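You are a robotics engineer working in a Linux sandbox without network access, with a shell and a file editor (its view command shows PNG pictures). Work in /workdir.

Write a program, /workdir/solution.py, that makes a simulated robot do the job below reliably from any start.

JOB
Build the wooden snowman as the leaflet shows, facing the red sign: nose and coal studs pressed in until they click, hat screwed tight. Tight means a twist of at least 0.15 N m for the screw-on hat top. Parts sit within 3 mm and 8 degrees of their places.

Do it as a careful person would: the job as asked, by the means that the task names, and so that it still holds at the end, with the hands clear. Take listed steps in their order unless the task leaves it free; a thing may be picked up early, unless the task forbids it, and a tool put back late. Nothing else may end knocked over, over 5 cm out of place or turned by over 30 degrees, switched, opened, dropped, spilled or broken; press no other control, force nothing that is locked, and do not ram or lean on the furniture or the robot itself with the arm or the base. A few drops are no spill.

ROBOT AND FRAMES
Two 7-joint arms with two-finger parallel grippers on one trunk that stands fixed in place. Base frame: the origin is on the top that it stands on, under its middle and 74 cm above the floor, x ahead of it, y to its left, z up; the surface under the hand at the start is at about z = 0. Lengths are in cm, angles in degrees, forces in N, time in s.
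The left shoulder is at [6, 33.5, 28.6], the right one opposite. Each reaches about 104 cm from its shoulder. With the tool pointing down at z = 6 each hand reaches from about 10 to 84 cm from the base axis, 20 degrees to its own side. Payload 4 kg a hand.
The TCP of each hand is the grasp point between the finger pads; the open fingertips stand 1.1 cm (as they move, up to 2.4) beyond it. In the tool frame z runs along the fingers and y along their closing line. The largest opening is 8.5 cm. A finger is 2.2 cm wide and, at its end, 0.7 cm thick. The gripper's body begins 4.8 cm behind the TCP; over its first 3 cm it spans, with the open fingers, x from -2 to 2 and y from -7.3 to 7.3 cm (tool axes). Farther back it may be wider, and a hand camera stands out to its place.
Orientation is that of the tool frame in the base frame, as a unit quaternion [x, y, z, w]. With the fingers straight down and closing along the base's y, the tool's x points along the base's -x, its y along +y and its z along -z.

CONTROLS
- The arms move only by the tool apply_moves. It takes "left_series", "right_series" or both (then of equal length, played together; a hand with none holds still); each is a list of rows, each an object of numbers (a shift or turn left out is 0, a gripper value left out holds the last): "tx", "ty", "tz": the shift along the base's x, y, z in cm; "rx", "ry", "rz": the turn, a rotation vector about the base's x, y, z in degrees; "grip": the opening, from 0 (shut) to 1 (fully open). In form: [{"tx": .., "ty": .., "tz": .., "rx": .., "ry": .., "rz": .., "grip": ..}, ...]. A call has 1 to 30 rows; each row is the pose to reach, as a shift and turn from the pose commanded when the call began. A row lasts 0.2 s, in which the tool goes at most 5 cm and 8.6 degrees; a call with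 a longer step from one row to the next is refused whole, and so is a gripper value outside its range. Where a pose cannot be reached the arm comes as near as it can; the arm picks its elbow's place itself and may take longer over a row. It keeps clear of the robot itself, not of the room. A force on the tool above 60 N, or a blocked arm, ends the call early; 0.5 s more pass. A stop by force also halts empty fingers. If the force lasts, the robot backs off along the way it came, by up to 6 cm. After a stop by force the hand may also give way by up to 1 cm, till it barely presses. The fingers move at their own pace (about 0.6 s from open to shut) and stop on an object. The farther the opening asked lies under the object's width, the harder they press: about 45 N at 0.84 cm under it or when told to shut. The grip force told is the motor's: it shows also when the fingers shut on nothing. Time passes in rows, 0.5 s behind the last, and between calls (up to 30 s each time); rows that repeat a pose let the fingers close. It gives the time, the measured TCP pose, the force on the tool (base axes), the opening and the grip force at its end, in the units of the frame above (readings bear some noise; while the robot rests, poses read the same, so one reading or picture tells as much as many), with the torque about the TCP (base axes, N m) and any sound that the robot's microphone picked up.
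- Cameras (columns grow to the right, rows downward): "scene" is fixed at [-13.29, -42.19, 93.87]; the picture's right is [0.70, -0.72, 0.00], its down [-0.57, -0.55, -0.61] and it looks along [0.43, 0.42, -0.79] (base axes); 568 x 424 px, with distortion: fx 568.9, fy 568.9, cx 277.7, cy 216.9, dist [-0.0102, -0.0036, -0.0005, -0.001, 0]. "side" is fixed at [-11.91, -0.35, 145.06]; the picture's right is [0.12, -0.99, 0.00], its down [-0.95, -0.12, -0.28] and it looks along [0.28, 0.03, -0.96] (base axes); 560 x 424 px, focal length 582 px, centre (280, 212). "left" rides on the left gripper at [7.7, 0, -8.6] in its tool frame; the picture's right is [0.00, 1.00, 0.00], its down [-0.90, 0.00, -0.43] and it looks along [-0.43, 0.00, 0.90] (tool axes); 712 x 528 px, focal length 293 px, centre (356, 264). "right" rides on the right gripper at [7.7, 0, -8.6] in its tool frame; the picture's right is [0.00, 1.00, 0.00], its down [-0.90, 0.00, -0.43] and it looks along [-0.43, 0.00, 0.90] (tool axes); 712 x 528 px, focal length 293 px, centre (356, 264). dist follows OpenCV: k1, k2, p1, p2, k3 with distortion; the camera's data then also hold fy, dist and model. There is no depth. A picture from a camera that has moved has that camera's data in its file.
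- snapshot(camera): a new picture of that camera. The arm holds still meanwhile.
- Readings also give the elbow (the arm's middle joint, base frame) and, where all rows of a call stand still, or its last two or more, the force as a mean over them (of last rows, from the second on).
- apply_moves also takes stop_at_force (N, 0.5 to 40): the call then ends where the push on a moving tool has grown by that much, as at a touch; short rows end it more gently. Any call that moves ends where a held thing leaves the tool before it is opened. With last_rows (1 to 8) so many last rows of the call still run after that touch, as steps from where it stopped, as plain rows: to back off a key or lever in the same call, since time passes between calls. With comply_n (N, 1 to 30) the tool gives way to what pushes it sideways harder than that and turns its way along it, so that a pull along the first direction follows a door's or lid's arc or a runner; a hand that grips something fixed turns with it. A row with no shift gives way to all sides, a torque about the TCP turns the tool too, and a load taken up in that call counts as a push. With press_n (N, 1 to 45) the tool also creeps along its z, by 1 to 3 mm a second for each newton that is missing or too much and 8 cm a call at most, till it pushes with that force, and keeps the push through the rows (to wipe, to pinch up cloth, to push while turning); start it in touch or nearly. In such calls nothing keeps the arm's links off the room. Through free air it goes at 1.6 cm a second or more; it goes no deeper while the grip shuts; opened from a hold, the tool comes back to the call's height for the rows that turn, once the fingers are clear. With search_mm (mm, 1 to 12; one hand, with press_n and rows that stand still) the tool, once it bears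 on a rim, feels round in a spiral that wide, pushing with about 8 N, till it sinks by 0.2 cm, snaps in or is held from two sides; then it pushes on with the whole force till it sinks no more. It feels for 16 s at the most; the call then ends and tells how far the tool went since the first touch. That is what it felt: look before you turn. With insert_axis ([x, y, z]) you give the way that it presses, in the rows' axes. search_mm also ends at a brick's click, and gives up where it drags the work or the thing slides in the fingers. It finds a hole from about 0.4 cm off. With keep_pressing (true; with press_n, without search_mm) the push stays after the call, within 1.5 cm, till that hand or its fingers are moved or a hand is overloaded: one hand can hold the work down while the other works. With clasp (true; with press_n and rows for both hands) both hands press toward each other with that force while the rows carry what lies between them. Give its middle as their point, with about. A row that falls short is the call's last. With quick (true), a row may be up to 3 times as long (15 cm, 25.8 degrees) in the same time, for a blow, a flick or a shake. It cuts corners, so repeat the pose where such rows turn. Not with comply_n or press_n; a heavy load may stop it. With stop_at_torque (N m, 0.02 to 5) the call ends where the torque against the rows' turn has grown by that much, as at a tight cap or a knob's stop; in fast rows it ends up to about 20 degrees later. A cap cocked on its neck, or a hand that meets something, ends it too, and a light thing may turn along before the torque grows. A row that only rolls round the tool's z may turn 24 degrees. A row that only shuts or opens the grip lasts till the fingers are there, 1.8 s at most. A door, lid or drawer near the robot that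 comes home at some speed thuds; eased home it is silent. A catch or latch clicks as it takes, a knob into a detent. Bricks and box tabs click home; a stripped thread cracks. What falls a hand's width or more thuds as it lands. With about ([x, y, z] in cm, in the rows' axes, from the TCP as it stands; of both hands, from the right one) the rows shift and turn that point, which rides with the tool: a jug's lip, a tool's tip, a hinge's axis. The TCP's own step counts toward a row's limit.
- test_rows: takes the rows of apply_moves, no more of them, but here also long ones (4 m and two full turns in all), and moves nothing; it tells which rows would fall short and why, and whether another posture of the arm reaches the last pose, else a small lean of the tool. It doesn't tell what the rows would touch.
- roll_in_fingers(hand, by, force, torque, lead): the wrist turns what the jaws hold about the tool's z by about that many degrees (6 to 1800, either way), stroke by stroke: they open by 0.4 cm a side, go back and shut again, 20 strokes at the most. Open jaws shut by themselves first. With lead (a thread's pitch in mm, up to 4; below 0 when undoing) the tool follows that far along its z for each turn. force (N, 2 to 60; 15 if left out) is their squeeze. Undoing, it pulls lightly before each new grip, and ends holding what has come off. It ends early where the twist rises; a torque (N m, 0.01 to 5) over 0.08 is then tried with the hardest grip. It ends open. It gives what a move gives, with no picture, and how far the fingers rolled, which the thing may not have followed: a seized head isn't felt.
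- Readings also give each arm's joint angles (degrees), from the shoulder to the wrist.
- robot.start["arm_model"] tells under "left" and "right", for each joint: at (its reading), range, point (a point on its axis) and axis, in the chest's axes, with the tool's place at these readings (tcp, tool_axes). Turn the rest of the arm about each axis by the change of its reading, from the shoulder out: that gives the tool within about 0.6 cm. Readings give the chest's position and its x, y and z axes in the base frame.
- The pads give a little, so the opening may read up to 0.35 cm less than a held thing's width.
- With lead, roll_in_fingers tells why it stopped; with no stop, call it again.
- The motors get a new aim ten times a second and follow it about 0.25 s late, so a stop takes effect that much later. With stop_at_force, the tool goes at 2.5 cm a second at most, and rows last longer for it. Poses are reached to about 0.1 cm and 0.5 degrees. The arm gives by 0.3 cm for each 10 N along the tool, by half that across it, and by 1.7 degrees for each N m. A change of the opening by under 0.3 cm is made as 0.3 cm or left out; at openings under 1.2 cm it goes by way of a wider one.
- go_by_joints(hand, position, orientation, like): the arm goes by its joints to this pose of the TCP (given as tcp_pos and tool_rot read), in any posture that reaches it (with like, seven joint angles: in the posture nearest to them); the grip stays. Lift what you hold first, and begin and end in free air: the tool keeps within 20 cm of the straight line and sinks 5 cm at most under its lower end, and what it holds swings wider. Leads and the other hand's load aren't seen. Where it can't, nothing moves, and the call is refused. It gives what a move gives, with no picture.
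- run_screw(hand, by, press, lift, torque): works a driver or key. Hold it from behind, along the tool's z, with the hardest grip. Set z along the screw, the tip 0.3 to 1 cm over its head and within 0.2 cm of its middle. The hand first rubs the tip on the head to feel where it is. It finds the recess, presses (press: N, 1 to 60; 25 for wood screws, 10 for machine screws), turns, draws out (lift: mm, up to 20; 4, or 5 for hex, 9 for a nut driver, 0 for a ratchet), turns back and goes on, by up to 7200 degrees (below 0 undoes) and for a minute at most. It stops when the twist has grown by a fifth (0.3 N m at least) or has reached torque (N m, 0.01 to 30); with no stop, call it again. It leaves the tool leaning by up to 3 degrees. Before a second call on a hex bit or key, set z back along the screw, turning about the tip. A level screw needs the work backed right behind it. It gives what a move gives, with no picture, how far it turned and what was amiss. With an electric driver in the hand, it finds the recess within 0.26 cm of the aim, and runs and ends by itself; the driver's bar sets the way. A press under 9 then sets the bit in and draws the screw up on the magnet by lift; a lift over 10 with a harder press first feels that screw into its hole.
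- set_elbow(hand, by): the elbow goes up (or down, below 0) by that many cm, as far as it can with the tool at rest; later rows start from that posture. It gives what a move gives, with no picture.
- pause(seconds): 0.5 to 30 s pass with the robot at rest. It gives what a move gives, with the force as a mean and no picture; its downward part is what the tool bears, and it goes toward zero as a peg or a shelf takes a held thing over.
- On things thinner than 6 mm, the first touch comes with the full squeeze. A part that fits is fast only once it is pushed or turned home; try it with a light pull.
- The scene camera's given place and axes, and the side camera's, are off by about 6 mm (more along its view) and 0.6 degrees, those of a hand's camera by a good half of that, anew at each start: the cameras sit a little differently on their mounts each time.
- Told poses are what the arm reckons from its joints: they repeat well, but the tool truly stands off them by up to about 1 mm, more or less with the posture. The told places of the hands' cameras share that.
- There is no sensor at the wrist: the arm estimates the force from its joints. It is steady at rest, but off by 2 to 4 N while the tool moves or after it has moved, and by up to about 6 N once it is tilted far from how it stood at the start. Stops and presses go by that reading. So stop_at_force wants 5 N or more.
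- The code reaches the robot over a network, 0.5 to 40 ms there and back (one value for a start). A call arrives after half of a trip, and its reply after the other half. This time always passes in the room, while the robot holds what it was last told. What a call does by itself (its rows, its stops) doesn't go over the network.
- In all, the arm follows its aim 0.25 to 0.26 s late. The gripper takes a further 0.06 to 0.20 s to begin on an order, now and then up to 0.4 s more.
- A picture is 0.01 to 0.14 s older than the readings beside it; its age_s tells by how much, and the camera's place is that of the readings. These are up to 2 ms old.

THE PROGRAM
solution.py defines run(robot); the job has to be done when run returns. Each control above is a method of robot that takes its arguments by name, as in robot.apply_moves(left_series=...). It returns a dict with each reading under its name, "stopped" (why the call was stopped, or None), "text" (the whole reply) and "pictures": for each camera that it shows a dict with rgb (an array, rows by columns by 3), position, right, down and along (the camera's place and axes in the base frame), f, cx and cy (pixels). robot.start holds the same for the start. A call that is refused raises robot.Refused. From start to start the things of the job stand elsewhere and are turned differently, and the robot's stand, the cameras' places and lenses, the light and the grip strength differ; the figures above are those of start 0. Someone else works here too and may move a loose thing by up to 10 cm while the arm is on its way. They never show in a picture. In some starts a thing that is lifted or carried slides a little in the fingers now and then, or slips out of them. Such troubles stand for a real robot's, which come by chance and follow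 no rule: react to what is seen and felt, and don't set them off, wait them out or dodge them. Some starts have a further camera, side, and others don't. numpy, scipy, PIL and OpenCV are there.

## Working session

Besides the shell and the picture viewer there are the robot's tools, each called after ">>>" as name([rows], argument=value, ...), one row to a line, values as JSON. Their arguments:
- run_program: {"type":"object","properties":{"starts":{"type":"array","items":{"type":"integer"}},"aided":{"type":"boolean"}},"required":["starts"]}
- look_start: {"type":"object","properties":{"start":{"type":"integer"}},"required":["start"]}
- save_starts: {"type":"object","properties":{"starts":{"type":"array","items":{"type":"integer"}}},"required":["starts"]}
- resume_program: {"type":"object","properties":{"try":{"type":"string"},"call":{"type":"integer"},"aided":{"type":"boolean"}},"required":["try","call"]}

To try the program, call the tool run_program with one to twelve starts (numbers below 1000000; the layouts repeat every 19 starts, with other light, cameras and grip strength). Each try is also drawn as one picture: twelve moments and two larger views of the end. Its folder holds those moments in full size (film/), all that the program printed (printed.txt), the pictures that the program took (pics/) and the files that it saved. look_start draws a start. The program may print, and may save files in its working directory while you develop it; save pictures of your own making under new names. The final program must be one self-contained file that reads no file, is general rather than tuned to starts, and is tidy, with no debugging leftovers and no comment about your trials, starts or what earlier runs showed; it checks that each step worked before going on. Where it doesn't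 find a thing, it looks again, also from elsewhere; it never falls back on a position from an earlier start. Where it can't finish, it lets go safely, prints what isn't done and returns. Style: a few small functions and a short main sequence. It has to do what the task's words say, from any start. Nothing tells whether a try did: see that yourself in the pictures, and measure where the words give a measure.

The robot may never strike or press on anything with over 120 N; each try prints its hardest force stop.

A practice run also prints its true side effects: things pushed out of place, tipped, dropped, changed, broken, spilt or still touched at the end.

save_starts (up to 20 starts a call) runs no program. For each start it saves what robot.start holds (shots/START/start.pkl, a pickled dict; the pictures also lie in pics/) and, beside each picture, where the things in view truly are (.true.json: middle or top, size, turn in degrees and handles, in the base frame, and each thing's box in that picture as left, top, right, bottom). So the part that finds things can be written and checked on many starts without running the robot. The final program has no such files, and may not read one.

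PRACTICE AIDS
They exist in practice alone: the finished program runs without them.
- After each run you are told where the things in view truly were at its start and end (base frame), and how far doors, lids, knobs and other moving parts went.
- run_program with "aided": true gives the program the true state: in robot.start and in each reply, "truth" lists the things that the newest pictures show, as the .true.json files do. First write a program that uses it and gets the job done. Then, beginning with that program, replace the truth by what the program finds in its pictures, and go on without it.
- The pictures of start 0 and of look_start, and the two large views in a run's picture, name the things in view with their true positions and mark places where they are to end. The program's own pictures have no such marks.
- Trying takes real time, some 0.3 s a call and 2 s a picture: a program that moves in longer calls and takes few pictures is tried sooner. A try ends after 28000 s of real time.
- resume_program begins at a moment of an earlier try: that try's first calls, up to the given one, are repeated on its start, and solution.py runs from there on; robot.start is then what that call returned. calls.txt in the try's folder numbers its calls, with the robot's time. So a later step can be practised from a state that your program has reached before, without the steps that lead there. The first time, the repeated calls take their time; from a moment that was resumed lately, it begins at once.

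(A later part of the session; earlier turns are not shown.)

```bash
cd /workdir; cat src/d_arm.py src/e_cell.py src/f_1look.py
```

```text
# ---------------------------------------------------------------- one arm

class Arm:
    """Moves one arm from the pose that it reads, and raises Trouble where a move goes wrong."""

    def __init__(self, cell, hand):
        self.cell, self.robot, self.hand = cell, cell.robot, hand
        self.held_width = self.way_out = self.base = None
        self.course, self.attempts, self.leaning = [], 0, False
        self.bias = self.local = SAME
        self.miss = np.zeros(3)
        self.note(self.robot.start)

    @property
    def pose(self):
        return self.bias @ self.reading @ self.local

    def note(self, reply):
        def get(reading):
            return np.array(reply[f'{self.hand}_{reading}'])
        self.reply = reply
        self.reading = pose_of(get('tcp_pos'), Rotation.from_quat(get('tool_rot')).as_matrix())
        self.joints, self.width = get('joint angles'), float(get('gripper_width'))

    def read(self, reply):
        """Notes the readings of both arms, and whether a hand has lost its load."""
        for arm in self.cell.arms:
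            arm.note(reply)
        for arm in self.cell.arms:
            if arm.held_width is not None and arm.width < 0.6 * arm.held_width:
                arm.held_width = None
                raise Trouble('the part slipped out of the fingers')

    def rows(self, rows, **options):
        self.read(self.robot.apply_moves(**{f'{self.hand}_series': rows}, **options))

    def move(self, pose, speed=15, touch=None):
        """Goes straight to a pose, in cm a second. With touch (N) it tells whether it got there untouched.

        Rows count from the last order, so most of what the arm missed that by is not made up for again.
        """
        change = np.r_[pose[:3, 3] - self.pose[:3, 3] + 0.7 * self.miss, rotation_vector(pose @ inv(self.pose))]
        count = min(int(max(norm(change[:3]) / (0.2 * speed), norm(change[3:]) / 6)) + 1, 29)
        keys = 'tx', 'ty', 'tz', 'rx', 'ry', 'rz'
        rows = [dict(zip(keys, (change * min(i / count, 1)).tolist())) for i in range(1, count + 2)]
        self.miss = np.zeros(3)
        self.rows(rows, **({'stop_at_force': touch} if touch else {}))
        if touch and self.reply['stopped']:
            return False
        self.check(pose)
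        self.miss = np.clip(self.pose[:3, 3] - pose[:3, 3], -0.12, 0.12)
        return True

    def step(self, way, **options):
        return self.move(shift(way) @ self.pose, **options)

    def hop(self, pose, joints):
        """Goes to a pose by the joints, to keep the posture that was planned."""
        quaternion, self.miss = Rotation.from_matrix(pose[:3, :3]).as_quat(), np.zeros(3)
        try:
            self.read(self.robot.go_by_joints(hand=self.hand, position=pose[:3, 3].tolist(),
                                              orientation=quaternion.tolist(), like=joints.tolist()))
            self.check(pose)
        except self.robot.Refused:
            self.move(pose)

    def check(self, pose):
        if self.reply['stopped']:
            raise Trouble(f'the {self.hand} arm was stopped: {self.reply["stopped"]}')
        if differ(self.pose, pose, 1.6, 5):
            raise Trouble(f'the {self.hand} arm fell short')

    def fingers(self, width):
        self.held_width = None
        if abs(min(width, OPEN) - self.width) > 0.25:
            self.rows([{'grip': min(width / OPEN, 1)}] * 2)

    def press(self, way, force, **options):
        self.rows([{}] * 3, press_n=force, insert_axis=unit(way).tolist(), **options)

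    def lean_on(self, force):
        """Presses straight down, and keeps that up till ease is called."""
        self.leaning = True
        self.press(-Z, force, keep_pressing=True)

    def ease(self):
        if self.leaning:
            self.leaning = False
            self.rows([{'tz': 0.8}, {'tz': 1.6}, {'tz': 1.6}])

    def roll(self, degrees, torque):
        """Screws what lies between the fingers in, and tells whether the twist rose to that torque."""
        self.held_width = None
        self.read(self.robot.roll_in_fingers(hand=self.hand, by=degrees, force=15, torque=torque, lead=PITCH))
        return 'torque asked' in (self.reply['stopped'] or '')

# ---------------------------------------------------------------- what is where

UNSEEN = np.vstack([slab(shift(30, 0, 7), 60, 120, 12), chain([66, -40, 14], [66, 60, 14], 14, 8)])


class Thing:
    """Something on the table (base None), in a hand or on another part."""

    def __init__(self, name, base, local):
        self.name, self.base, self.local = name, base, local

    @property
    def pose(self):
        return self.local if self.base is None else self.base.pose @ self.local

    def body(self):
        return placed(self.pose, BODIES[kind(self.name)])

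    def offset(self):
        """Its pose against that which the leaflet asks for."""
        return inv(SEATS[self.name].pose) @ self.local

    def rides_on(self, other):
        return self.base is other or isinstance(self.base, Thing) and self.base.rides_on(other)


class Cell:
    """The arms, the things that have been found, and how far the job has got."""

    def __init__(self, robot):
        self.robot = robot
        self.arms = [Arm(self, hand) for hand in SIDE]
        self.things, self.ghosts, self.clutter, self.site = {}, {}, UNSEEN, None
        self.fastened, self.inspected, self.setbacks = set(), False, Counter()
        self.chance, self.daring = np.random.default_rng(0), 0

    def other(self, arm):
        return self.arms[arm is self.arms[0]]

    def load(self, arm):
        return next((thing for thing in self.things.values() if thing.base is arm), None)

    def is_busy(self, arm):
        return arm.way_out is not None or self.load(arm) is not None

    def is_seated(self, name):
        return name in self.things and isinstance(self.things[name].base, Thing)

    def seat(self, name):
        return self.things[SEATS[name].base].pose @ SEATS[name].pose

    def obstacles(self, arm, skip=(), planning=False):
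        """Spheres that an arm has to keep clear of. Plans count on the other arm being parked unless it is busy."""
        other = self.other(arm)
        postures = [other.joints, *other.course] if self.is_busy(other) or not planning else [parking(other)[1]]
        spheres = [thing.body() for name, thing in self.things.items() if name not in skip and not thing.rides_on(arm)]
        for tool, elbow, wrist in zip(*forward(other.hand, np.array(postures))):
            spheres += [chain(shoulder(other.hand), elbow, 6.5, 4), chain(elbow, wrist, 6, 4),
                        chain(wrist, apply(tool, [0, 0, -12]), 6, 4), placed(tool, HAND_BODY)]
        return np.vstack([TRUNK, self.clutter, *self.ghosts.values(), *spheres])
# ---------------------------------------------------------------- how things look

Piece = namedtuple('Piece', 'colour points facing', defaults=[None])
Patch = namedtuple('Patch', 'far thing piece pixels', defaults=[None])
MOUNT = shift(CAMERA) @ turn(Y, -25.5) @ turn(Z, 90)
BEAD = np.vstack([ring(np.cos(up), np.sin(up), 8) for up in np.linspace(-1.3, 1.3, 5)])

# Each colour against the table's: mean and spread of log(red / green), log(blue / green) and log(green).
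COLOURS = dict(
    table=((0, 0, -.05), (.04, .035, .28)),
    white=((.2, .09, .15), (.045, .06, .22)),
    grey=((.19, .11, -.5), (.05, .06, .2)),
    black=((.09, .06, -1.22), (.1, .08, .32)),
    red=((1.15, .15, -1), (.38, .07, .55)),
    orange=((.76, -.48, -.35), (.1, .18, .3)),
    wood=((.39, -.2, -.15), (.06, .07, .38)),
    brown=((.47, -.33, -1.1), (.12, .12, .28)),
    straw=((.37, -.53, -.4), (.07, .13, .3)),
    fir=((-.38, -.27, -.55), (.14, .07, .28)))
# No edge shows against the same colour, but wood on wood has one, and black on the fingers has none.
MERGES = dict(wood=(), black=('black', 'limb'))


def block(*sides):
    return np.array(np.meshgrid(*sides), float).reshape(3, -1).T


def turned(colour, *profile):
    return Piece(colour, np.vstack([ring(r, z, int(20 + 5 * r)) for z, r in np.reshape(profile, (-1, 2))]))


def spot(pose, radius):
    return Piece('hole', apply(pose, ring(radius, 0, 16)), pose[:3, 2])


def shapes():
    """The convex pieces of each thing, with the marks that are on them."""
    shape = {name: [turned(*piece) for piece in pieces] for name, pieces in PROFILES.items()}
    shape['board'] = [Piece('wood', block((-10.5, 10.5), (-5.2, 5.2), (0, PLATE)))]
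    shape['leaflet'] = [Piece('white', apply(LEAFLET, block((-21, 21), (-14.85, 14.85), 0)))]
    shape['stand'] += [Piece('red', block((4.16, 5.84), (-3.04, 3.04), PLATE), Z)]
    shape['stand'] += [spot(shift(*SEATS[name].pose[:2, 3], PLATE - .05), .33) for name in ('broom', 'tree')]
    for ball, (_, height) in BALLS.items():
        shape[ball] += [spot(socket(ball) @ shift(-.09 * Z), .33)]
        shape[ball] += [spot(end @ shift(-.16 * Z), .47) for end in (shift(height * Z), turn(Y, 180))]
    shape['middle'] += [spot(socket('middle', yaw, 35) @ shift(-.09 * Z), .33) for yaw in (90, -90)]
    shape['head'] += [spot(socket('head', yaw, 24), .2) for yaw in (24, -24)]
    return shape


SHAPES = shapes()


def balanced(rgb, table):
    """The picture in shares of the table's colour, and that colour; the old one where little table shows."""
    pixels = rgb[::4, ::4].reshape(-1, 3) + 1.0
    red, green, blue = pixels.T
    cloth = pixels[(abs(red / green - 0.8) < 0.11) & (abs(blue / green - 0.84) < 0.1) & (green > 70)]
    if len(cloth) > 1000:
        table = np.median(cloth[cloth[:, 1] >= np.median(cloth[:, 1])], axis=0)
    return cv2.GaussianBlur((rgb / table).astype(np.float32), (0, 0), 0.6), table


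def likeness(image):
    """How surely (0 to 255) each pixel has each colour. Shaded white and glossy black look grey; a hole is a dark dip."""
    red, green, blue = np.moveaxis(np.log(image + 0.08), -1, 0)
    tones = red - green, blue - green, green
    odds = {name: (1 + sum(((tone - m) / s) ** 2 for tone, m, s in zip(tones, mean, spread)) / 6) ** -4.5
            / np.float32(np.prod(spread)) for name, (mean, spread) in COLOURS.items()}
    total = sum(odds.values()) + 0.05
    like = {name: odds[name] / total for name in odds}
    dip = cv2.morphologyEx(green, cv2.MORPH_BLACKHAT, np.ones((27, 27)))
    like.update(white=like['white'] + 0.7 * like['grey'], black=like['black'] + 0.7 * (like['grey'] + like['brown']),
                steel=like['white'] + like['grey'] + like['black'], wood=like['wood'] + like['brown'] + like['straw'],
                orange=like['orange'] + like['brown'], hole=np.clip(2 * dip - 0.4, 0, 1))
    return {name: (255 * share).round().astype(np.uint8) for name, share in like.items()}


def sample(image, pixels):
    """An image's values at places given as (column, row)."""
    flat = np.reshape(pixels, (-1, 2)).astype(np.float32)
    rows = np.resize(flat, (len(flat) // 512 + 1, 512, 2))
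    values = cv2.remap(image, rows, None, cv2.INTER_NEAREST if image.dtype == np.int16 else cv2.INTER_LINEAR)
    return values.reshape(-1, *image.shape[2:])[:len(flat)].reshape(np.shape(pixels)[:-1] + image.shape[2:])


def sunk(cell, thing):
    """The height on a thing's axis up to which its rod or peg is hidden in other things."""
    if thing.name == 'stand':
        return max((SEATS[name].pose[2, 3] + length(name) for name, part in cell.things.items()
                    if part.base is thing and name in ON_ROD), default=0)
    if thing.base and thing.name not in ON_ROD and SEATS[thing.name].base in cell.things:
        offset = (inv(cell.seat(thing.name)) @ thing.pose)[:3, 3]
        return (SEATS[thing.name].depth - offset[2]) * (norm(offset[:2]) < 0.6)
    on_board = thing.base is None and kind(thing.name) in ON_BOARD and thing.pose[2, 2] > 0.9
    return PLATE - thing.pose[2, 3] if on_board else 0


def layers_of(cell, thing, eye):
    """A thing's pieces where they are, with their distances; wide flat ones count as behind all else."""
    pose, floor, layers = thing.pose, sunk(cell, thing), []
    for colour, points, facing in SHAPES[kind(thing.name)]:
        if facing is not None:
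            if unit(eye - apply(pose, points[0])) @ pose[:3, :3] @ facing > 0.35 and cell.eyes.roll_doubt(thing) < 15:
                layers.append(Patch(layers[0].far - 0.001, thing, Piece(colour, apply(pose, points), facing)))
            continue
        wide = np.ptp(points[:, 0]) > 12
        if wide or points[:, 2].max() > floor:
            points = apply(pose, points if wide else np.maximum(points, [-np.inf, -np.inf, floor]))
            layers.append(Patch(norm(points.mean(0) - eye) + 100 * wide, thing, Piece(colour, points)))
    return layers


class Picture:
    """What a hand's camera saw, and where the robot's limbs were then."""

    def __init__(self, cell, arm, lens):
        shot = cell.robot.snapshot(camera=arm.hand)['pictures'][arm.hand]
        self.arm, self.lens, self.joints = arm, lens, {each: each.joints for each in cell.arms}
        self.tool = pose_of(shot['position'], np.transpose([shot['right'], shot['down'], shot['along']])) @ inv(MOUNT)
        self.focus, self.centre = shot['f'], np.array([shot['cx'], shot['cy']]) - 0.5
        self.image, lens.table = balanced(shot['rgb'], lens.table)
        self.like = likeness(self.image)
        arm.bias = shift(self.tool[:3, 3] - arm.reading[:3, 3])
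        self.limbs = [sphere[:3] + sphere[3] * BEAD for sphere in TRUNK]
        for each in cell.arms:
            _, elbow, wrist = forward(each.hand, each.joints)
            self.limbs += [apply(each.pose, box[:3] + block(*[(-half, half) for half in box[3:6] + box[6]]))
                           for box in hand_boxes(each.width)[:9 if each is arm else None]]
            places = np.r_[np.linspace(shoulder(each.hand), elbow, 8), np.linspace(elbow, wrist, 6)]
            self.limbs += [place + 5.5 * BEAD for place in places]
        self.draw(cell)

    def project(self, points):
        """Pixels and depths."""
        local = apply(inv(self.camera), points)
        return local[..., :2] / np.maximum(local[..., 2:], 0.3) * self.focus + self.centre, local[..., 2]

    def within(self, pixels, depths):
        return (abs(pixels - self.centre) < self.centre - 4).all(-1) & (depths > 7)

    def in_front(self, points):
        """A convex piece without what lies behind the camera."""
        depths = (points - self.eye) @ self.camera[:3, 2] - 1.5
        front = depths > 0
        shares = depths[front, None, None] / (depths[front, None, None] - depths[~front, None])
        return np.r_[points[front], (points[front, None] + shares * (points[~front] - points[front, None])).reshape(-1, 3)]

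    def draw(self, cell):
        """Lists the known pieces from back to front, and works out which of them each pixel should show."""
        self.camera = self.tool @ self.arm.local @ self.lens.local
        self.eye = self.camera[:3, 3]
        layers = [Patch(norm(points.mean(0) - self.eye), None, Piece('limb', points)) for points in self.limbs]
        layers += [layer for thing in cell.things.values() for layer in layers_of(cell, thing, self.eye)]
        self.patches, self.shown = [Patch(np.inf, None, Piece('table', None))], np.zeros(self.image.shape[:2], np.int16)
        for layer in sorted(layers, key=lambda layer: -layer.far):
            piece = layer.piece._replace(points=self.in_front(layer.piece.points))
            pixels = self.project(piece.points)[0]
            if len(pixels) and (pixels.max(0) > 0).all() and (pixels.min(0) < 2 * self.centre).all():
                outline = cv2.convexHull(np.clip(pixels, -9000, 9000).round().astype(np.int32))
                cv2.fillConvexPoly(self.shown, outline, len(self.patches))
                if layer.thing is None:
                    cv2.polylines(self.shown, [outline], True, len(self.patches), 5)
                self.patches.append(layer._replace(piece=piece, pixels=pixels))

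    def explained(self, colour):
        """Which patches have that colour, or any colour."""
        return np.array([False] + [patch.piece.colour in (colour, 'limb') for patch in self.patches[1:]])

    def evidence(self, colour, points):
        """How much of a colour shows at these points, and whether that tells anything about something new there."""
        pixels, depths = self.project(points)
        far = np.array([0 if patch.thing and patch.thing.name == 'leaflet' else patch.far for patch in self.patches])
        far[self.explained(colour)] = 0
        plain = far[sample(self.shown, pixels)] > norm(points - self.eye, axis=-1)
        return sample(self.like[colour], pixels) / 255, plain & self.within(pixels, depths)

    def showing(self, thing, points):
        """The pixels of these points, and whether that thing (None: the table) should show there."""
        pixels, depths = self.project(points)
        own = np.array([patch.thing is thing and patch.piece.colour != 'limb' for patch in self.patches])
        return pixels, own[sample(self.shown, pixels)] & self.within(pixels, depths)

    def colouring(self, thing):
        """Whether enough of a thing should show to judge it, and what shares of that have its colours and the table's."""
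        area = whole = own = bare = 1e-9
        for index, patch in enumerate(self.patches):
            if patch.thing is thing and patch.piece.colour in COLOURS:
                there = self.shown == index
                area, whole = area + there.sum(), whole + cv2.contourArea(cv2.convexHull(patch.pixels.astype(np.float32)))
                own, bare = own + self.like[patch.piece.colour][there].sum(), bare + self.like['table'][there].sum()
        return area > 30 + 0.2 * whole and norm(thing.pose[:3, 3] - self.eye) > 9, own / area / 255, bare / area / 255

    def rim(self, index):
        """Points on a patch's outline that are in plain view, with their pixels and outward directions."""
        patch = self.patches[index]
        loop = cv2.convexHull(patch.pixels.astype(np.float32), returnPoints=False)[:, 0]
        loop = np.r_[loop, loop[0]]
        sides = np.diff(patch.pixels[loop], axis=0)
        gone = np.r_[0, np.cumsum(norm(sides, axis=1))]
        at = np.linspace(0, gone[-1], int(np.clip(gone[-1] / 3, 10, 150)) + 2)[1:-1]
        points = np.transpose([np.interp(at, gone, column) for column in patch.piece.points[loop].T])
        out = unit(sides[np.clip(np.searchsorted(gone, at) - 1, 0, len(sides) - 1)] @ [[0, -1], [1, 0]])
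        pixels, depths = self.project(points)
        inner, outer = sample(self.shown, pixels - 1.5 * out), sample(self.shown, pixels + 2.5 * out)
        merging = np.array([other.piece.colour in MERGES.get(patch.piece.colour, [patch.piece.colour])
                            for other in self.patches])
        clear = (inner == index) & (outer < index) & ~merging[outer] & self.within(pixels, depths)
        return points[clear], pixels[clear], out[clear]

    def edges(self, colour, pixels, out, reach):
        """How far out from each pixel that colour ends, within a reach, and how plain the edge is."""
        steps = np.arange(-reach.max() - 3, reach.max() + 3.1, 0.5)
        line = pixels[:, None] + steps[:, None] * out[:, None]
        image, like, steps = sample(self.image, line), sample(self.like[colour], line) / 255, steps[6:-6]
        slope = norm(image[:, 7:-5] ** 2 - image[:, 5:-7] ** 2, axis=-1)
        contrast = norm(np.sqrt(image[:, 8:-4] + 0.05) - np.sqrt(image[:, 4:-8] + 0.05), axis=-1)
        ends = (like[:, :-12] + like[:, 2:-10] - like[:, 10:-2] - like[:, 12:]) / 2
        peak = np.pad((slope[:, 1:-1] >= slope[:, :-2]) & (slope[:, 1:-1] >= slope[:, 2:]), ((0, 0), (1, 1)))
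        plain = peak * np.minimum(contrast / 0.2, 1) * np.clip(ends + 0.35, 0, 1)
        best = np.argmax(plain * np.exp(-(steps / reach[:, None]) ** 2) * (1 + contrast), axis=1)
        before, top, after = (slope[np.arange(len(best)), np.clip(best + i, 0, len(steps) - 1)] for i in (-1, 0, 1))
        nudge = np.clip((after - before) / (4 * top - 2 * before - 2 * after + 1e-6), -1, 1)
        return steps[best] + 0.5 * nudge, plain[np.arange(len(best)), best]
```

```bash
cd /workdir; cat src/f_2find.py src/f_3eyes.py
```

```text
# ---------------------------------------------------------------- finding things

COMPASS = ring(1, 0, 12)[:, :2].T
ALONG = np.array([[.17], [.5], [.83]])
Find = namedtuple('Find', 'merit pose base', defaults=[None])
CONVINCING = 2.5


def sketch(name, floor):
    """A thing's rough look above a height on its axis: one piece for each colour, the widest first."""
    shape, pieces = SHAPES[kind(name)], []
    for colour in dict.fromkeys(piece.colour for piece in shape if piece.colour in COLOURS):
        points = np.vstack([piece.points for piece in shape if piece.colour == colour])
        points = points[np.unique(np.argmax(points @ np.r_[BEAD, apply(turn(Z, 22), BEAD)].T, axis=0))]
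        pieces.append(Piece(colour, np.maximum(points, [-np.inf, -np.inf, floor])))
    return sorted(pieces, key=lambda piece: -np.ptp(piece.points[:, 0]))


def agreement(pictures, pieces, poses, play):
    """For each pose: how much of its outline has the right colour inside and not outside."""
    seen, right = np.full(len(poses), 1e-6), np.zeros(len(poses))
    for colour, points, _ in pieces:
        points = carried(poses, points)
        middle = (points.max(1) + points.min(1))[:, None, None] / 2
        for picture in pictures:
            extremes = np.argmax(picture.project(points)[0] @ COMPASS, axis=1)
            corners = np.take_along_axis(points, extremes[..., None], 1)[:, :, None]
            sides, sight = np.roll(corners, -1, 1) - corners, picture.eye - middle
            scale, out = picture.focus / norm(sight, axis=-1), np.cross(unit(sight), sides)
            rim, weight, out = corners + ALONG * sides, norm(out, axis=-1) * scale / len(ALONG), unit(out)
            room = ((corners - middle) * out).sum(-1)
            margin = play * np.minimum(room, 6) + 1.1 / scale
            inner, usable = picture.evidence(colour, rim - np.minimum(margin, room)[..., None] * out)
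            outer, also = picture.evidence(colour, rim + margin[..., None] * out)
            weight = weight * usable * also
            seen, right = seen + weight.sum((1, 2)), right + (weight * inner * (1 - outer)).sum((1, 2))
    return (right / seen - 0.25) * seen ** 0.4


def best_guess(judge, guesses, spread, posed):
    """Breeds from the guesses whose poses are judged best, with ever less play."""
    chance = np.random.default_rng(len(guesses))
    for play in np.geomspace(0.45, 0.05, 11):
        merit = judge(posed(guesses), play)
        order = np.argsort(-merit)
        best = Find(merit[order[0]], posed(guesses[order[:1]])[0])
        guesses = np.tile(guesses[np.resize(order, 16)], (10, 1))
        guesses[16:] += chance.normal(0, 2 * play, guesses[16:].shape) * spread
    return best


def ground(cell, places):
    """The height of what a thing would rest on there."""
    level = np.zeros(len(places))
    if 'stand' in cell.things:
        level[norm(places[:, :2] - cell.things['stand'].pose[:2, 3], axis=1) < DISC] = PLATE
    if 'board' in cell.things:
        level[(abs(apply(inv(cell.things['board'].pose), places)[:, :2]) < [10.5, 5.2]).all(1)] = PLATE
    return level


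def blobs(pictures, colour, points, size):
    """The indices of the points where the pictures show that colour, but not all round it."""
    def vote(places):
        like, usable = np.swapaxes([picture.evidence(colour, places) for picture in pictures], 0, 1)
        return (like * usable).sum(0) / (usable.sum(0) + 0.3)
    votes = vote(points)
    likely = np.flatnonzero(votes > 0.3)
    votes = votes[likely] - vote(points[likely, None] + ring(0.9 * size, 0, 6)).mean(1)
    return likely[np.argsort(-votes)[:min((votes > 0.2).sum(), 100)]]


def resting(cell, pictures, name, tilt):
    """The best pose that the pictures offer for a thing that rests at about that tilt."""
    standing_in = kind(name) in ON_BOARD and not tilt
    pieces = sketch(name, SEATS[name].depth if standing_in else 0)
    colour, points, _ = pieces[name == 'brim' and not tilt]
    middle, size = points.mean(0), np.ptp(pieces[0].points[:, 0])

    def posed(guesses):
        return shift(guesses[:, :3]) @ grounded(name, turn(Z, guesses[:, 3]) @ turn(Y, guesses[:, 4]) @ shift(-middle))

    step = min(0.3 * size, 3)
    places = block(np.arange(-3, 70, step), np.arange(-62, 62, step), 0)
    places[:, 2] = 0.4 if standing_in else ground(cell, places) * (name in SEATS)
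    places = places[blobs(pictures, colour, places + apply(posed(np.array([[0, 0, 0, 0, tilt]]))[0], middle), size)]
    lying = tilt % 180 > 0
    yaws = range(-120, -59, 10) if name == 'leaflet' else range(0, 360, 20) if lying or name not in SEATS else [180]
    guesses = np.array([[*place, yaw, tilt] for place in places for yaw in yaws])
    if not len(guesses):
        return Find(0, None)
    spread = step / 2, step / 2, 0, 10 * (len(yaws) > 1), 4 * lying
    find = best_guess(partial(agreement, pictures, pieces), guesses, spread, posed)
    return find._replace(merit=find.merit * (1.1 if tilt == FALLS.get(kind(name), [0])[0] else 1))


def seated(cell, pictures, name):
    """The best pose that the pictures offer for a part on its rod or in its hole."""
    def posed(guesses):
        return cell.seat(name) @ shift(abs(guesses[:, :1]) * Z) @ turn(X, guesses[:, 1]) @ turn(Y, guesses[:, 2])
    loose = name not in ON_ROD
    judge = partial(agreement, pictures, sketch(name, loose * SEATS[name].depth))
    find = best_guess(judge, block(np.arange(0, 1, 0.2), 0, 0), [0.15, 5 * loose, 5 * loose], posed)
    return find._replace(merit=1.2 * find.merit, base=cell.things[SEATS[name].base])


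def locate(cell, pictures, name, handled):
    finds = [resting(cell, pictures, name, tilt) for tilt in FALLS.get(kind(name), [0])]
    if handled and name in SEATS and SEATS[name].base in cell.things:
        finds.append(seated(cell, pictures, name))
    log('   locate', name, *['%.1f' % f.merit for f in finds])  # DEBUG
    return max(finds, key=lambda find: find.merit)


def darkness(pictures, ball, poses):
    """For each pose of a ball and each of its marks: how plainly a hole shows there; below 0 where none does."""
    marks = SHAPES[ball.name][1:]
    places = carried(poses, np.array([mark.points.mean(0) for mark in marks]))
    outward, total = np.array([mark.facing for mark in marks]) @ poses[:, :3, :3].swapaxes(1, 2), 0
    for picture in pictures:
        pixels, own = picture.showing(ball, places)
        scale = picture.focus / norm(picture.eye - places[0, 0])
        middle, around = (cv2.GaussianBlur(picture.like['hole'] / np.float32(255), (0, 0), cm * scale) for cm in (0.12, 0.45))
        facing = np.clip(4 * (unit(picture.eye - places) * outward).sum(-1) - 1.2, 0, 1)
        total += own * facing * (sample(middle - around, pixels) - 0.22)
    return total


def orientation(pictures, ball):
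    """A ball's pose by its marks, an upright one if in doubt; and whether any other front fits them plainly worse."""
    half, around = BALLS[ball.name][1] / 2 * Z, range(0, 360, 10)
    searches = [(block(range(0, 360, 4), tilt, 0), [2, 0, 0]) for tilt in (0, 180)]
    searches = searches[:1] if ball.base else searches + [(block(around, range(25, 156, 10), around), [5, 5, 5])]

    def posed(guesses):
        first, tilt, last = guesses.T
        return shift(apply(ball.pose, half)) @ turn(Z, first) @ turn(Y, tilt) @ turn(Z, last) @ shift(-half)

    def best(barred_front):
        def judge(poses, _):
            merit = darkness(pictures, ball, poses).sum(1)
            return merit + (poses[:, 2, 2] > 0.999) * (0.2 * merit + 0.15) - 9 * (poses[:, :3, 0] @ barred_front > 0.85)
        return max((best_guess(judge, *each, posed) for each in searches), key=lambda find: find.merit)

    find = best(np.zeros(3))
    rival = best(find.pose[:3, 0])
    log('   orient', ball.name, '%.2f %.2f' % (find.merit, rival.merit), darkness(pictures, ball, find.pose[None])[0])  # DEBUG
    return find.pose, find.merit > rival.merit + 0.12


def clutter(cell, pictures):
    """Spheres for the wall behind the leaflet, and for places that show neither bare table nor a known thing."""
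    places, seen, bare = block(range(14, 71, 4), range(-72, 73, 4), 0), False, False
    for picture in pictures:
        picture.draw(cell)
        pixels, open_table = picture.showing(None, places[:, None] + ring(1.4, 0, 5))
        seen |= open_table.all(1)
        bare |= (open_table * sample(picture.like['table'], pixels)).max(1) > 12
    taken = places[seen & ~bare]
    wall = apply(cell.things['leaflet'].pose, 18 * Y) if 'leaflet' in cell.things else 48 * X
    return np.r_[np.c_[taken + 4 * Z, np.full(len(taken), 4)], [[*wall + 1000 * X + 30 * Z, 1000]]]
# ---------------------------------------------------------------- keeping track of things

THINGS = ('stand', 'board', 'leaflet', *BALLS, 'brim', 'scarf', 'hat', 'tree', 'broom', 'twig1', 'twig2', 'nose',
          'stud1', 'stud2')
PICTURES_NEEDED = dict(stand=2, board=6, leaflet=6)
ROUGHNESS = dict(leaflet=.4, board=.05, broom=.08, twig=.06, scarf=.05, tree=.05, brim=.04)


def point_motion(pose, points):
    """How points that ride on a pose move with its six small shifts and turns."""
    axes = pose[:3, :3].T
    swing = np.radians(np.cross(axes, points[:, None] - pose[:3, 3]))
    return np.concatenate([np.broadcast_to(axes, swing.shape), swing], 1)


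def nudged(pose, change):
    return pose @ pose_of(change[:3], Rotation.from_rotvec(change[3:], degrees=True).as_matrix())


class Filter:
    """A Kalman filter over the poses of all things, the cameras' mounts and the arms' errors, fed by outlines."""

    def __init__(self, cell):
        self.cell, self.matches = cell, {name: [] for name in THINGS}
        self.lenses = {arm: Lens(arm) for arm in cell.arms}
        keys = [*cell.arms, *SIDE, *THINGS]
        self.slots = {key: slice(6 * i, 6 * i + 6) for i, key in enumerate(keys)}
        self.doubt = np.zeros((6 * len(keys), 6 * len(keys)))
        for lens in self.lenses.values():
            self.loosen(lens, lens.pose, (.3, .3, .45, .35, .35, .35))

    def slot(self, node):
        return self.slots[getattr(node, 'name', node)]

    def roll_doubt(self, thing):
        return np.sqrt(abs(np.diag(self.doubt)[self.slot(thing)][5]))

    def reset(self, node):
        self.doubt[self.slot(node)] = self.doubt[:, self.slot(node)] = 0

    def loosen(self, node, frame, spread):
        """Admits that a pose may be off by so many cm and degrees along and about a frame's axes."""
        own = inv(node.pose) @ frame
        spread = np.c_[point_motion(own, np.zeros((1, 3)))[0], np.r_[np.zeros((3, 3)), own[:3, :3].T]].T * spread
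        self.doubt[self.slot(node), self.slot(node)] += spread @ spread.T

    def shifts(self, picture, thing, points, out, is_round):
        """How far each point moves outward in the picture with each of the unknowns; a round outline shows no roll."""
        camera, rows = picture.camera, np.zeros((len(points), len(self.doubt)))
        local = apply(inv(camera), points)
        across = np.c_[out, -(out * local[:, :2]).sum(1) / local[:, 2]] * picture.focus / local[:, 2:] @ camera[:3, :3].T
        links = [(picture.lens, camera, -1), (picture.arm, picture.tool @ picture.arm.local, -1)]
        axis = thing.pose[:3, 2]
        spin = is_round * (point_motion(thing.pose, points)[:, 5] * across).sum(1)
        while thing is not None:
            links.append((thing, thing.pose, 1))
            thing = thing.base
        for node, pose, sign in links:
            motion = np.einsum('nkj,nj->nk', point_motion(pose, points), across)
            rows[:, self.slot(node)] += sign * (motion - np.outer(spin, np.r_[0, 0, 0, axis @ pose[:3, :3]]))
        return rows

    def measure(self, picture, index, change, share):
        """What one patch's edges tell, as normal equations; the patch as a whole may be a little off or swollen."""
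        _, thing, piece, _ = picture.patches[index]
        points, pixels, out = picture.rim(index)
        if len(points) < 4:
            return 0
        rows = self.shifts(picture, thing, points, out, piece.facing is None and kind(thing.name) in PROFILES)
        unsure = (np.sqrt(abs((rows @ self.doubt * rows).sum(1))) + 1) * share
        rough = 0.25 + ROUGHNESS.get(kind(thing.name), 0.02) * picture.focus / norm(points[0] - picture.eye)
        gaps, plain = picture.edges(piece.colour, pixels, out, np.clip(2.5 * unsure + rough, 2, 16))
        trust = plain * (plain > 0.2) / (1 + (gaps / (0.4 + 0.6 * rough + unsure)) ** 2) ** 2
        self.matches[thing.name].extend((plain > 0.2) & (abs(gaps) < 1 + rough))
        full = np.c_[rows, gaps + rows @ change, 0.7 * rough * out, np.full(len(out), rough)] * np.sqrt(trust)[:, None] / 0.6
        full = full.T @ full
        return full[:-3, :-3] - full[:-3, -3:] @ np.linalg.solve(full[-3:, -3:] + np.eye(3), full[-3:, :-3])

    def refine(self, picture, names):
        """Fits the outlines of these things to a picture's edges, and notes which points found their edge."""
        for arm, lens in self.lenses.items():
            if abs(picture.joints[arm] - lens.joints).max() > 12:
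                self.reset(arm)
                arm.local, lens.joints = SAME, picture.joints[arm]
                self.loosen(arm, arm.pose, (.07, .07, .07, .1, .1, .1))
        size = len(self.doubt)
        change = np.zeros(size)
        picture.draw(self.cell)
        for share in (1, .7, .4, .2, .1):
            self.matches.update({name: [] for name in names})
            full = np.zeros((size + 1, size + 1))
            for index, patch in enumerate(picture.patches):
                if patch.thing and patch.thing.name in names:
                    full += self.measure(picture, index, change, share)
            doubt = np.linalg.solve(np.eye(size) + self.doubt @ full[:-1, :-1], self.doubt)
            step, change = doubt @ full[:-1, -1] - change, doubt @ full[:-1, -1]
            for node in (*self.cell.arms, *self.lenses.values(), *self.cell.things.values()):
                node.local = nudged(node.local, step[self.slot(node)])
            picture.draw(self.cell)
        self.doubt = (doubt + doubt.T) / 2

    def fit(self, name):
        """The share of a thing's outline that found its edge in the last picture; 1 if little of it showed."""
        return np.mean(self.matches[name]) if len(self.matches[name]) > 15 else 1


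class Lens(Thing):
    """A hand's camera, with the table's colour as it sees it and the posture that the arm's error was found in."""

    def __init__(self, arm):
        super().__init__(arm.hand, arm, MOUNT)
        self.table, self.joints = np.array([130, 165, 140]), np.full(7, np.inf)


class Eyes(Filter):
    """Finds the things, follows them from picture to picture, and notices when one is gone."""

    def __init__(self, cell):
        super().__init__(cell)
        self.pictures, self.lost, self.riders = [], {}, {}
        self.kit = {name: Thing(name, None, SAME) for name in THINGS}

    def put(self, name, base, local, roll_known=True):
        thing = self.cell.things[name] = self.kit[name]
        thing.base, thing.local = base, local
        self.lost.pop(name, None)
        self.cell.ghosts.pop(name, None)
        self.reset(thing)
        self.unsettle(thing)
        self.loosen(thing, thing.pose, (0, 0, 0, 0, 0, 40 * (name in BALLS and not roll_known)))
        self.cell.things.update({rider: self.kit[rider] for rider in self.riders.pop(name, ())})

    def swap(self, name):
        """Lets a part and its twin change names if both lie loose, and tells whether they did."""
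        twins = [thing for thing in self.cell.things.values() if kind(thing.name) == kind(name) and thing.base is None]
        for thing, local in zip(twins, [twin.local for twin in reversed(twins)]):
            self.put(thing.name, None, local, self.roll_doubt(thing) < 15)
        return len(twins) > 1

    def family(self, name):
        return [name] + [other for other, thing in self.cell.things.items() if thing.rides_on(self.kit[name])]

    def forget(self, name):
        """Notes a thing as lost; the arms still avoid its place. What is on it comes back with it."""
        if name in self.cell.things:
            self.lost[name], self.riders[name] = self.kit[name].pose[:3, 3], self.family(name)[1:]
            self.cell.fastened.discard(name)
            bodies = [self.cell.things.pop(each).body() for each in self.family(name)]
            if not isinstance(self.kit[name].base, Arm):
                self.cell.ghosts[name] = np.vstack(bodies)

    def unsettle(self, thing):
        """Admits that a thing may have moved a little, in the ways that are open to it."""
        pose = thing.pose
        self.loosen(thing, pose, (0, 0, 0, 0, 0, 3 * (thing.name in BALLS or thing.name not in SEATS)))
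        if isinstance(thing.base, Arm):
            self.loosen(thing, thing.base.pose @ shift(1.5 * Z), (.2, .02, .2, .5, 2, .5))
        elif thing.base is None:
            lying = abs(pose[2, 2]) < 0.995
            slack = 0.3 if thing.name in SEATS else 0.7
            self.loosen(thing, shift(pose[:3, 3]), (slack, slack, .15 * lying, 0, 0, 5 * lying))
            self.loosen(thing, pose, (0, 0, 0, 3 * lying, 3 * lying, 0))
        elif thing.name in ON_ROD:
            self.loosen(thing, pose, (.02, .02, .3 * (thing.name == 'hat'), 0, 0, 0))
        elif thing.name not in self.cell.fastened:
            self.loosen(thing, pose @ shift(0.7 * Z), (.02, .02, .2, 2, 2, 0))

    def stir(self, *names):
        """Admits that a touch may have moved the stand and these things."""
        for name, thing in self.cell.things.items():
            if name in ('stand', *names):
                self.unsettle(thing)

    def is_amiss(self, picture, thing, expected):
        """Whether a thing isn't where it is thought to be; one that is expected there has to fit well."""
        shows, own, bare = picture.colouring(thing)
        if expected or self.fit(thing.name) < .5 or shows and bare > .5: log('     see', thing.name, '*' * expected, '%d %.2f %.2f' % (shows, own, bare), len(self.matches[thing.name]), '%.2f' % np.mean(self.matches[thing.name] or [0]))  # DEBUG
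        pinned = thing.name in ON_ROD[:-1] and self.cell.is_seated(ON_ROD[ON_ROD.index(thing.name) + 1])
        if pinned or isinstance(thing.base, Arm):
            return False
        return shows and (bare > 0.7 or expected and (own < 0.35 or self.fit(thing.name) < 0.3))

    def look(self, arm, *expected):
        """Takes a picture and fits all things to it. What is amiss is sought anew, and raises Trouble."""
        picture = Picture(self.cell, arm, self.lenses[arm])
        self.pictures = self.pictures[-7:] + [picture]
        self.refine(picture, ('board', *PARTS))
        unfit = [name for name, thing in self.cell.things.items() if name in PARTS and self.fit(name) < 0.45
                 and (name in expected or norm(thing.pose[:3, 3] - picture.eye) < 35)]
        if unfit:
            log('     refit', *['%s %.2f' % (n, self.fit(n)) for n in unfit])  # DEBUG
            for name in 2 * unfit:
                self.unsettle(self.kit[name])
            self.refine(picture, {each for name in unfit for each in self.family(name)})
        amiss = [name for name, thing in self.cell.things.items() if self.is_amiss(picture, thing, name in expected)]
        for name in amiss:
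            self.forget(name)
        if amiss:
            self.find(1)
            raise Trouble(f'not where it should be: {", ".join(amiss)}')

    def is_missing(self, name):
        return name not in self.cell.things and not any(name in riders for riders in self.riders.values())

    def find(self, count, enough=CONVINCING):
        """Seeks what is missing in the last so many pictures, the large things first. Mere hints are noted."""
        pictures = self.pictures[-count:]
        for name in [name for name in THINGS if count >= PICTURES_NEEDED.get(name, 1)]:
            missing = list(filter(self.is_missing, BALLS if name in BALLS else [name]))
            for picture in pictures if missing else ():
                picture.draw(self.cell)
            finds = {rival: locate(self.cell, pictures, rival, self.kit[rival].base is not None) for rival in missing}
            name = max(finds, key=lambda rival: finds[rival].merit, default=None)
            merit, pose, base = finds[name] if name else Find(0, None)
            if merit > enough:
                self.put(name, base, inv(base.pose) @ pose if base else pose, roll_known=False)
                for picture in sorted(pictures, key=lambda picture: norm(picture.eye - pose[:3, 3])):
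                    self.refine(picture, self.family(name))
            elif merit > 0.4 * enough and count > 2:
                self.lost[name] = pose[:3, 3]

    def orient(self, ball, count):
        """Finds how a ball is turned from the last so many pictures, and tells whether that is sure."""
        pose, sure = orientation(self.pictures[-count:], ball)
        if ball.base is None:
            pose = grounded(ball.name, pose, ground(self.cell, pose[None, :3, 3])[0])
        self.put(ball.name, ball.base, inv(ball.base.pose) @ pose if ball.base else pose, roll_known=sure)
        self.refine(self.pictures[-1], [ball.name])
        return sure
```

```bash
cd /workdir; cat src/g_plan.py
```

```text
# ---------------------------------------------------------------- planning moves

Way = namedtuple('Way', 'value arm index path joints')
# Where a part is to go, from what way off, whether its roll is free, and whether the other hand needs room there.
Goal = namedtuple('Goal', 'pose way any_roll helped', defaults=[False])
ROLLS = turn(Z, np.arange(0, 360, 7.5))
VIEWS = np.concatenate([ROLLS[::2] @ lean(0, tilt) for tilt in range(-90, 60, 15)])
# Where a point may show to a hand's camera: ahead, between the open fingers, or to a side; and what each costs.
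SIGHTS, SIGHT_COSTS = unit([[-.2, 0, 1], [-.62, 0, 1], [-.25, .7, 1], [-.25, -.7, 1]]), np.array([0, .15, .3, .3])
HOVER, LIFT = 8.0, 3.5
SPARE, LOOSE = 1.4, 0.8


def parking(arm):
    pose = shift(10, 62 * SIDE[arm.hand], 38) @ lean(-90 * SIDE[arm.hand], 0)
    return pose, posture(arm.hand, pose, 0, False)[0]


def is_parked(arm):
    return norm(arm.pose[:3, 3] - parking(arm)[0][:3, 3]) < 2


def approach(tools, way):
    """Straight paths that end at these tool poses and begin that far away."""
    shares = np.linspace(1, 0, min(int(norm(way, axis=-1).max() / 1.2), 8) + 2)
    return shift(shares[:, None] * np.reshape(way, (-1, 1, 3))) @ tools[:, None]


def rate(cell, arm, paths, widths, skip=()):
    """For each path of tool poses: how roomy and easy it is (up to 1; below 0: impossible), and its first posture."""
    spheres = cell.obstacles(arm, skip, planning=True)
    near = spheres[norm(spheres[:, :3] - paths[:, -1, :3, 3].mean(0), axis=1) - spheres[:, 3] < 55]
    merit, joints = np.ones(len(paths)), np.zeros((len(paths), 7))
    for tools in paths.swapaxes(0, 1)[::-1]:
        for width in widths:
            able = merit > 0
            room, height = hand_gaps(tools[able], width, near)
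            tips, rest = room[:, :4].min(1), np.minimum(room, height)[:, 4:].min(1)
            clear = (tips > 0.08) & (rest > 0.25) & (height.min(1) > 0.08)
            value = 0.4 * np.minimum(tips / 0.8, 1) + 0.6 * np.minimum(rest / 1.8, 1)
            merit[able] = np.minimum(merit[able], np.where(clear, value, -1))
    able = merit > 0
    if able.any():
        few = np.unique(np.linspace(0, paths.shape[1] - 1, 4).round().astype(int))
        ease, joints[able] = best_postures(arm.hand, paths[able][:, few], spheres, arm.joints)
        merit[able] = np.where(ease > 0, (merit[able] + ease) / 2, -1)
    return merit, joints


def crossing(cell, arm, tools):
    """The cost of reaching across the table, and past the other arm while that is at work."""
    wrists, other = tools[:, :3] @ [0, 0, -HAND, 1], cell.other(arm)
    cost = 0.005 * np.maximum(-SIDE[arm.hand] * heading((wrists - shoulder(arm.hand)).T) - 45, 0)
    past = SIDE[arm.hand] * (apply(other.pose, -HAND * Z)[1] - wrists[:, 1]) + 25
    return cost + 0.025 * np.maximum(past, 0) * cell.is_busy(other)


def pick_best(cell, arm, paths, merit, joints, costs):
    value = merit - costs - crossing(cell, arm, paths[:, -1]) - 0.07 * is_parked(arm)
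    value = value + cell.chance.normal(0, 0.015 + cell.daring, len(merit))
    index = np.argmax(np.where(merit > 0, value, -np.inf))
    return [Way(value[index], arm, index, paths[index], joints[index])] if merit[index] > 0 else []


def best_of(ways):
    return max(ways, key=lambda way: way.value, default=None)


def best_way(cell, paths, widths, skip=(), costs=0, arms=None):
    """The best arm and path among these; None if none is possible."""
    return best_of([way for arm in arms or cell.arms
                    for way in pick_best(cell, arm, paths, *rate(cell, arm, paths, widths, skip), costs)])


def grips(name, pose, hold, tilt):
    """Tool poses in a part's frame, all round its axis; the first comes from above, its fingertips off the ground."""
    yaw, plumb = heading(-pose[2, :2] * np.sign(tilt + 0.1)), angle(pose[:3, 2], Z)
    tilt = np.sign(tilt) * plumb if abs(abs(tilt) - plumb) < 8 else tilt
    tool = pose @ shift(0, 0, hold.height) @ lean(yaw, tilt)
    spare, side, down = tool[2, 3] - max(lowest(name, pose), 0) - hold.ledge - 0.13, abs(tool[2, 0]), -tool[2, 2]
    if down < 0.3:
        return None
    edge = PAD if side < 0.05 else np.clip((spare - hold.depth * down) / side, min(spare / (side + down), PAD), PAD)
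    depth = min(hold.depth, (spare - edge * side) / down)
    if min(edge, depth) < 0.18:
        return None
    return ROLLS @ inv(pose) @ tool @ shift(np.sign(tool[2, 0]) * (PAD - edge), 0, depth - fingertip(hold.width))


def lift_of(part):
    """The way that a part is lifted: out of its hole, or straight up."""
    return LIFT * (part.pose[:3, 2] if isinstance(part.base, Thing) else Z)


def delivering(cell, arm, tools, goal):
    """The paths on which these tool poses bring a part to its goal, and their costs."""
    barring = np.maximum(SIDE[arm.hand] * tools[:, 1, 2] - 0.15, 0)
    return approach(tools, goal.way), crossing(cell, arm, tools) + 2 * barring * goal.helped


def delivery_merit(cell, arm, around, goal, hold, skip):
    """How well an arm can bring a part to its goal with each of these grips; below 0: not at all."""
    paths, costs = delivering(cell, arm, goal.pose @ around, goal)
    merit = rate(cell, arm, paths, (hold.width, hold.width + LOOSE), skip)[0]
    return np.where((merit > 0) & (costs < 0.7), np.maximum(merit - costs, 0.01), -1)


def plan_transfer(cell, part, goal, holds):
    """How to take a part so that it can be brought to a goal: the way to it, the grip and the hold."""
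    name, pose, lift, best, cost = part.name, part.pose, lift_of(part), None, 0
    for hold, tilt in [(hold, tilt) for hold in holds for tilt in hold.tilts]:
        around = grips(name, pose, hold, tilt)
        if around is None or best and best[0].value > 0.9 - cost:
            continue
        level = abs((pose @ around)[:, 2, 1]) < 0.15
        tools, widths = pose @ around[level], (hold.width, min(hold.width + SPARE, OPEN))
        paths = np.concatenate([approach(tools, -HOVER * tools[:, :3, 2]), approach(tools, lift)[:, ::-1]], 1)
        for arm in cell.arms if level.any() else ():
            merit, joints = rate(cell, arm, paths, widths, [name])
            if merit.max() > 0:
                ends = delivery_merit(cell, arm, around, goal, hold, [name])
                merit = np.minimum(merit, ends.max() if goal.any_roll else ends[level])
            for found in pick_best(cell, arm, paths, merit, joints, cost):
                if best is None or found.value > best[0].value:
                    best = found, around[level][found.index], hold
        cost += 0.08 * (best is not None)
    return best


def clearance(cell, arm, spheres, postures):
    """The room that the arm, the hand and its load have in each posture, and where TCP and wrist are."""
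    tools, elbow, wrist = forward(arm.hand, postures)
    room, load = np.minimum(*hand_gaps(tools, arm.width, spheres)).min(1), cell.load(arm)
    room = np.minimum(room, arm_gap(arm.hand, tools, elbow, wrist, spheres) + 1)
    if load:
        body = placed(load.local, BODIES[kind(load.name)])
        centres = carried(tools, body[:, :3])
        room = np.minimum(room, (centres[..., 2] - body[:, 3]).min(1))
        for i, part in enumerate(centres):
            near = spheres[norm(spheres[:, :3] - part[0], axis=1) - spheres[:, 3] < 20]
            gaps = norm(part[:, None] - near[:, :3], axis=-1) - near[:, 3] - body[:, 3:]
            room[i] = gaps.min(initial=room[i])
    return room, np.c_[tools[:, :3, 3], wrist / 3]


def between(corners, degrees):
    legs = [np.linspace(a, b, int((abs(b - a) * JOINT_EFFORT).max() / degrees) + 2)[1:]
            for a, b in zip(corners, corners[1:]) if abs(b - a).max() > 0.5]
    return np.vstack([corners[:1]] + legs)


def displaced(hand, joints, way, back=0):
    """The posture with the tool shifted and drawn back, as far as the arm gets."""
    for share in (1, 0.7, 0.4):
        pose = shift(share * way) @ forward(hand, joints)[0] @ shift(0, 0, -share * back)
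        found = nearest_posture(hand, pose, joints) if norm(way) + back else None
        if found is not None and joint_margin(found) > 0:
            return found
    return joints


def arches(cell, arm, ends):
    """Ever higher ways between two postures; with a load, side steps are tried before more height."""
    places = forward(arm.hand, ends)[0][:, :3, 3]
    for height, attempt in itertools.product(range(3, 39, 5), range(8 if cell.load(arm) else 2)):
        tops = [displaced(arm.hand, end, max(height - place[2], 0) * Z, cell.chance.uniform(0, 6) * (attempt > 0))
                for end, place in zip(ends, places)]
        middle = np.mean(tops, axis=0)
        aside = forward(arm.hand, np.array(tops))[0][:, :3, 3].mean(0) + cell.chance.normal(0, [11, 11, 2])
        middle = displaced(arm.hand, middle, (aside - forward(arm.hand, middle)[0][:3, 3]) * (attempt > 0))
        yield [ends[0], tops[0], middle, tops[1], ends[1]]


def grown_way(cell, arm, ends, is_free):
    """A way between two postures, by growing a tree of free moves from either end till they meet."""
    trees = [[ends[0]]], [[ends[1]]]
    for attempt in range(400):
        order = trees[::1 if attempt % 2 else -1]
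        target = order[0][cell.chance.integers(len(order[0]))][-1] + cell.chance.normal(0, 6, 7)
        target = displaced(arm.hand, target, cell.chance.normal(0, 10, 3) + 4 * Z, cell.chance.uniform(0, 8))
        tips = []
        for tree in order:
            branch = min(tree, key=lambda branch: abs(branch[-1] - target) @ JOINT_EFFORT)
            line = between([branch[-1], target], 2.5)
            reached = np.cumprod(is_free(line)).sum()
            tips.append(branch + [line[max(reached - 1, 0)]])
            tree += tips[-1:] * int(reached > 2)
            met, target = reached == len(line), tips[-1][-1]
        if met:
            first, last = tips[::1 if attempt % 2 else -1]
            return first + last[-2::-1]
    raise Trouble(f'there is no free way for the {arm.hand} arm')


def route(cell, arm, joints):
    """Postures that lead to these joint angles clear of everything; near both ends the room may be less."""
    start, spheres = nearest_posture(arm.hand, arm.pose, arm.joints), cell.obstacles(arm)
    ends = np.array([arm.joints if start is None else start, joints])
    rooms, places = clearance(cell, arm, spheres, ends)

    def is_free(postures, wanted=1.2):
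        room, where = clearance(cell, arm, spheres, postures)
        needed = np.minimum((rooms + 0.1 * norm(where[:, None] - places, axis=-1)).min(1) - 0.2, wanted)
        return (room > needed) & (joint_margin(postures) > min(joint_margin(ends[0]), -4) - 1)

    for corners in arches(cell, arm, ends):
        if is_free(between(corners, 2.5), 1.8).all():
            return corners
    log('   tree search')  # DEBUG
    corners, short = grown_way(cell, arm, ends, is_free), []
    while corners:
        farthest = next((i for i in range(len(corners) - 1, 1, -1) if is_free(between(corners[:i + 1:i], 2.5)).all()), 1)
        short, corners = short + corners[:1], corners[farthest:]
    return short


def drive(cell, arm, corners):
    """Follows a route in hops, short ones with a load."""
    for joints in between(corners, 20 if cell.load(arm) else 55)[1:]:
        arm.hop(forward(arm.hand, joints)[0], joints)


def park(cell, arm):
    """Takes an arm out of the way; if the other one bars its way, that one goes first."""
    if is_parked(arm):
        return
    try:
        corners = route(cell, arm, parking(arm)[1])
    except Trouble:
        drive(cell, cell.other(arm), route(cell, cell.other(arm), parking(cell.other(arm))[1]))
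        corners = route(cell, arm, parking(arm)[1])
    drive(cell, arm, corners)


def reach(cell, way, width, purpose):
    """Brings an arm to the start of a way, the other one parked, and notes where it will go and how it gets out."""
    if way is None:
        raise Trouble(f'there is no way {purpose}')
    arm, empty = way.arm, cell.load(way.arm) is None
    if not cell.is_busy(cell.other(arm)):
        park(cell, cell.other(arm))
    if empty:
        arm.fingers(min(width, arm.width))
    drive(cell, arm, route(cell, arm, way.joints))
    if norm(arm.pose[:3, 3] - way.path[0, :3, 3]) > 0.5:
        arm.move(way.path[0])
    if empty:
        arm.fingers(width)
    ahead = [nearest_posture(arm.hand, tool, arm.joints) for tool in way.path[[len(way.path) // 2, -1]]]
    arm.way_out, arm.course = (way.path[0, :3, 3], width), [joints for joints in ahead if joints is not None]
    return arm


def back_out(cell, arm):
    """Opens a hand that carries nothing, and withdraws the way that it came."""
    way_out, arm.way_out, arm.course = arm.way_out, None, []
    arm.ease()
    if way_out:
        place, width = way_out
        if cell.load(arm) is None:
            arm.fingers(max(width, arm.width))
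        if norm(place - arm.pose[:3, 3]) > 0.5:
            arm.step(place - arm.pose[:3, 3], speed=8)


def view(cell, point, directions, distance, arms=None):
    """Brings a free hand to where its camera sees a point from about one of these directions; returns its arm."""
    arms = arms or [arm for arm in cell.arms if not cell.is_busy(arm)]
    sights, turns = np.divmod(np.arange(len(SIGHTS) * len(VIEWS)), len(VIEWS))
    tools = shift(point) @ VIEWS[turns] @ shift(-CAMERA - distance * SIGHTS[sights])
    backs = unit(tools[:, :3] @ [*CAMERA, 1] - point)
    off = np.arccos(np.clip((backs @ unit(np.reshape(directions, (-1, 3))).T).max(1), -1, 1))
    spheres = cell.obstacles(arms[0], planning=True)
    spheres = spheres[norm(spheres[:, :3] - point, axis=1) - spheres[:, 3] < distance]
    hidden = sum((norm(point + far * backs[:, None] - spheres[:, :3], axis=-1) < spheres[:, 3]).any(1)
                 for far in np.geomspace(3.5, distance, 9))
    costs = 2 * off ** 2 + 0.2 * hidden + SIGHT_COSTS[sights]
    for tried in np.array_split(np.argsort(costs), 3):
        if way := best_way(cell, approach(tools[tried], Z / 2), [2, OPEN], costs=costs[tried], arms=arms):
            break
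    arm = reach(cell, way, way and (OPEN if sights[tried[way.index]] == 1 else way.arm.width), 'to look there')
    arm.way_out, arm.course = None, []
    return arm
```

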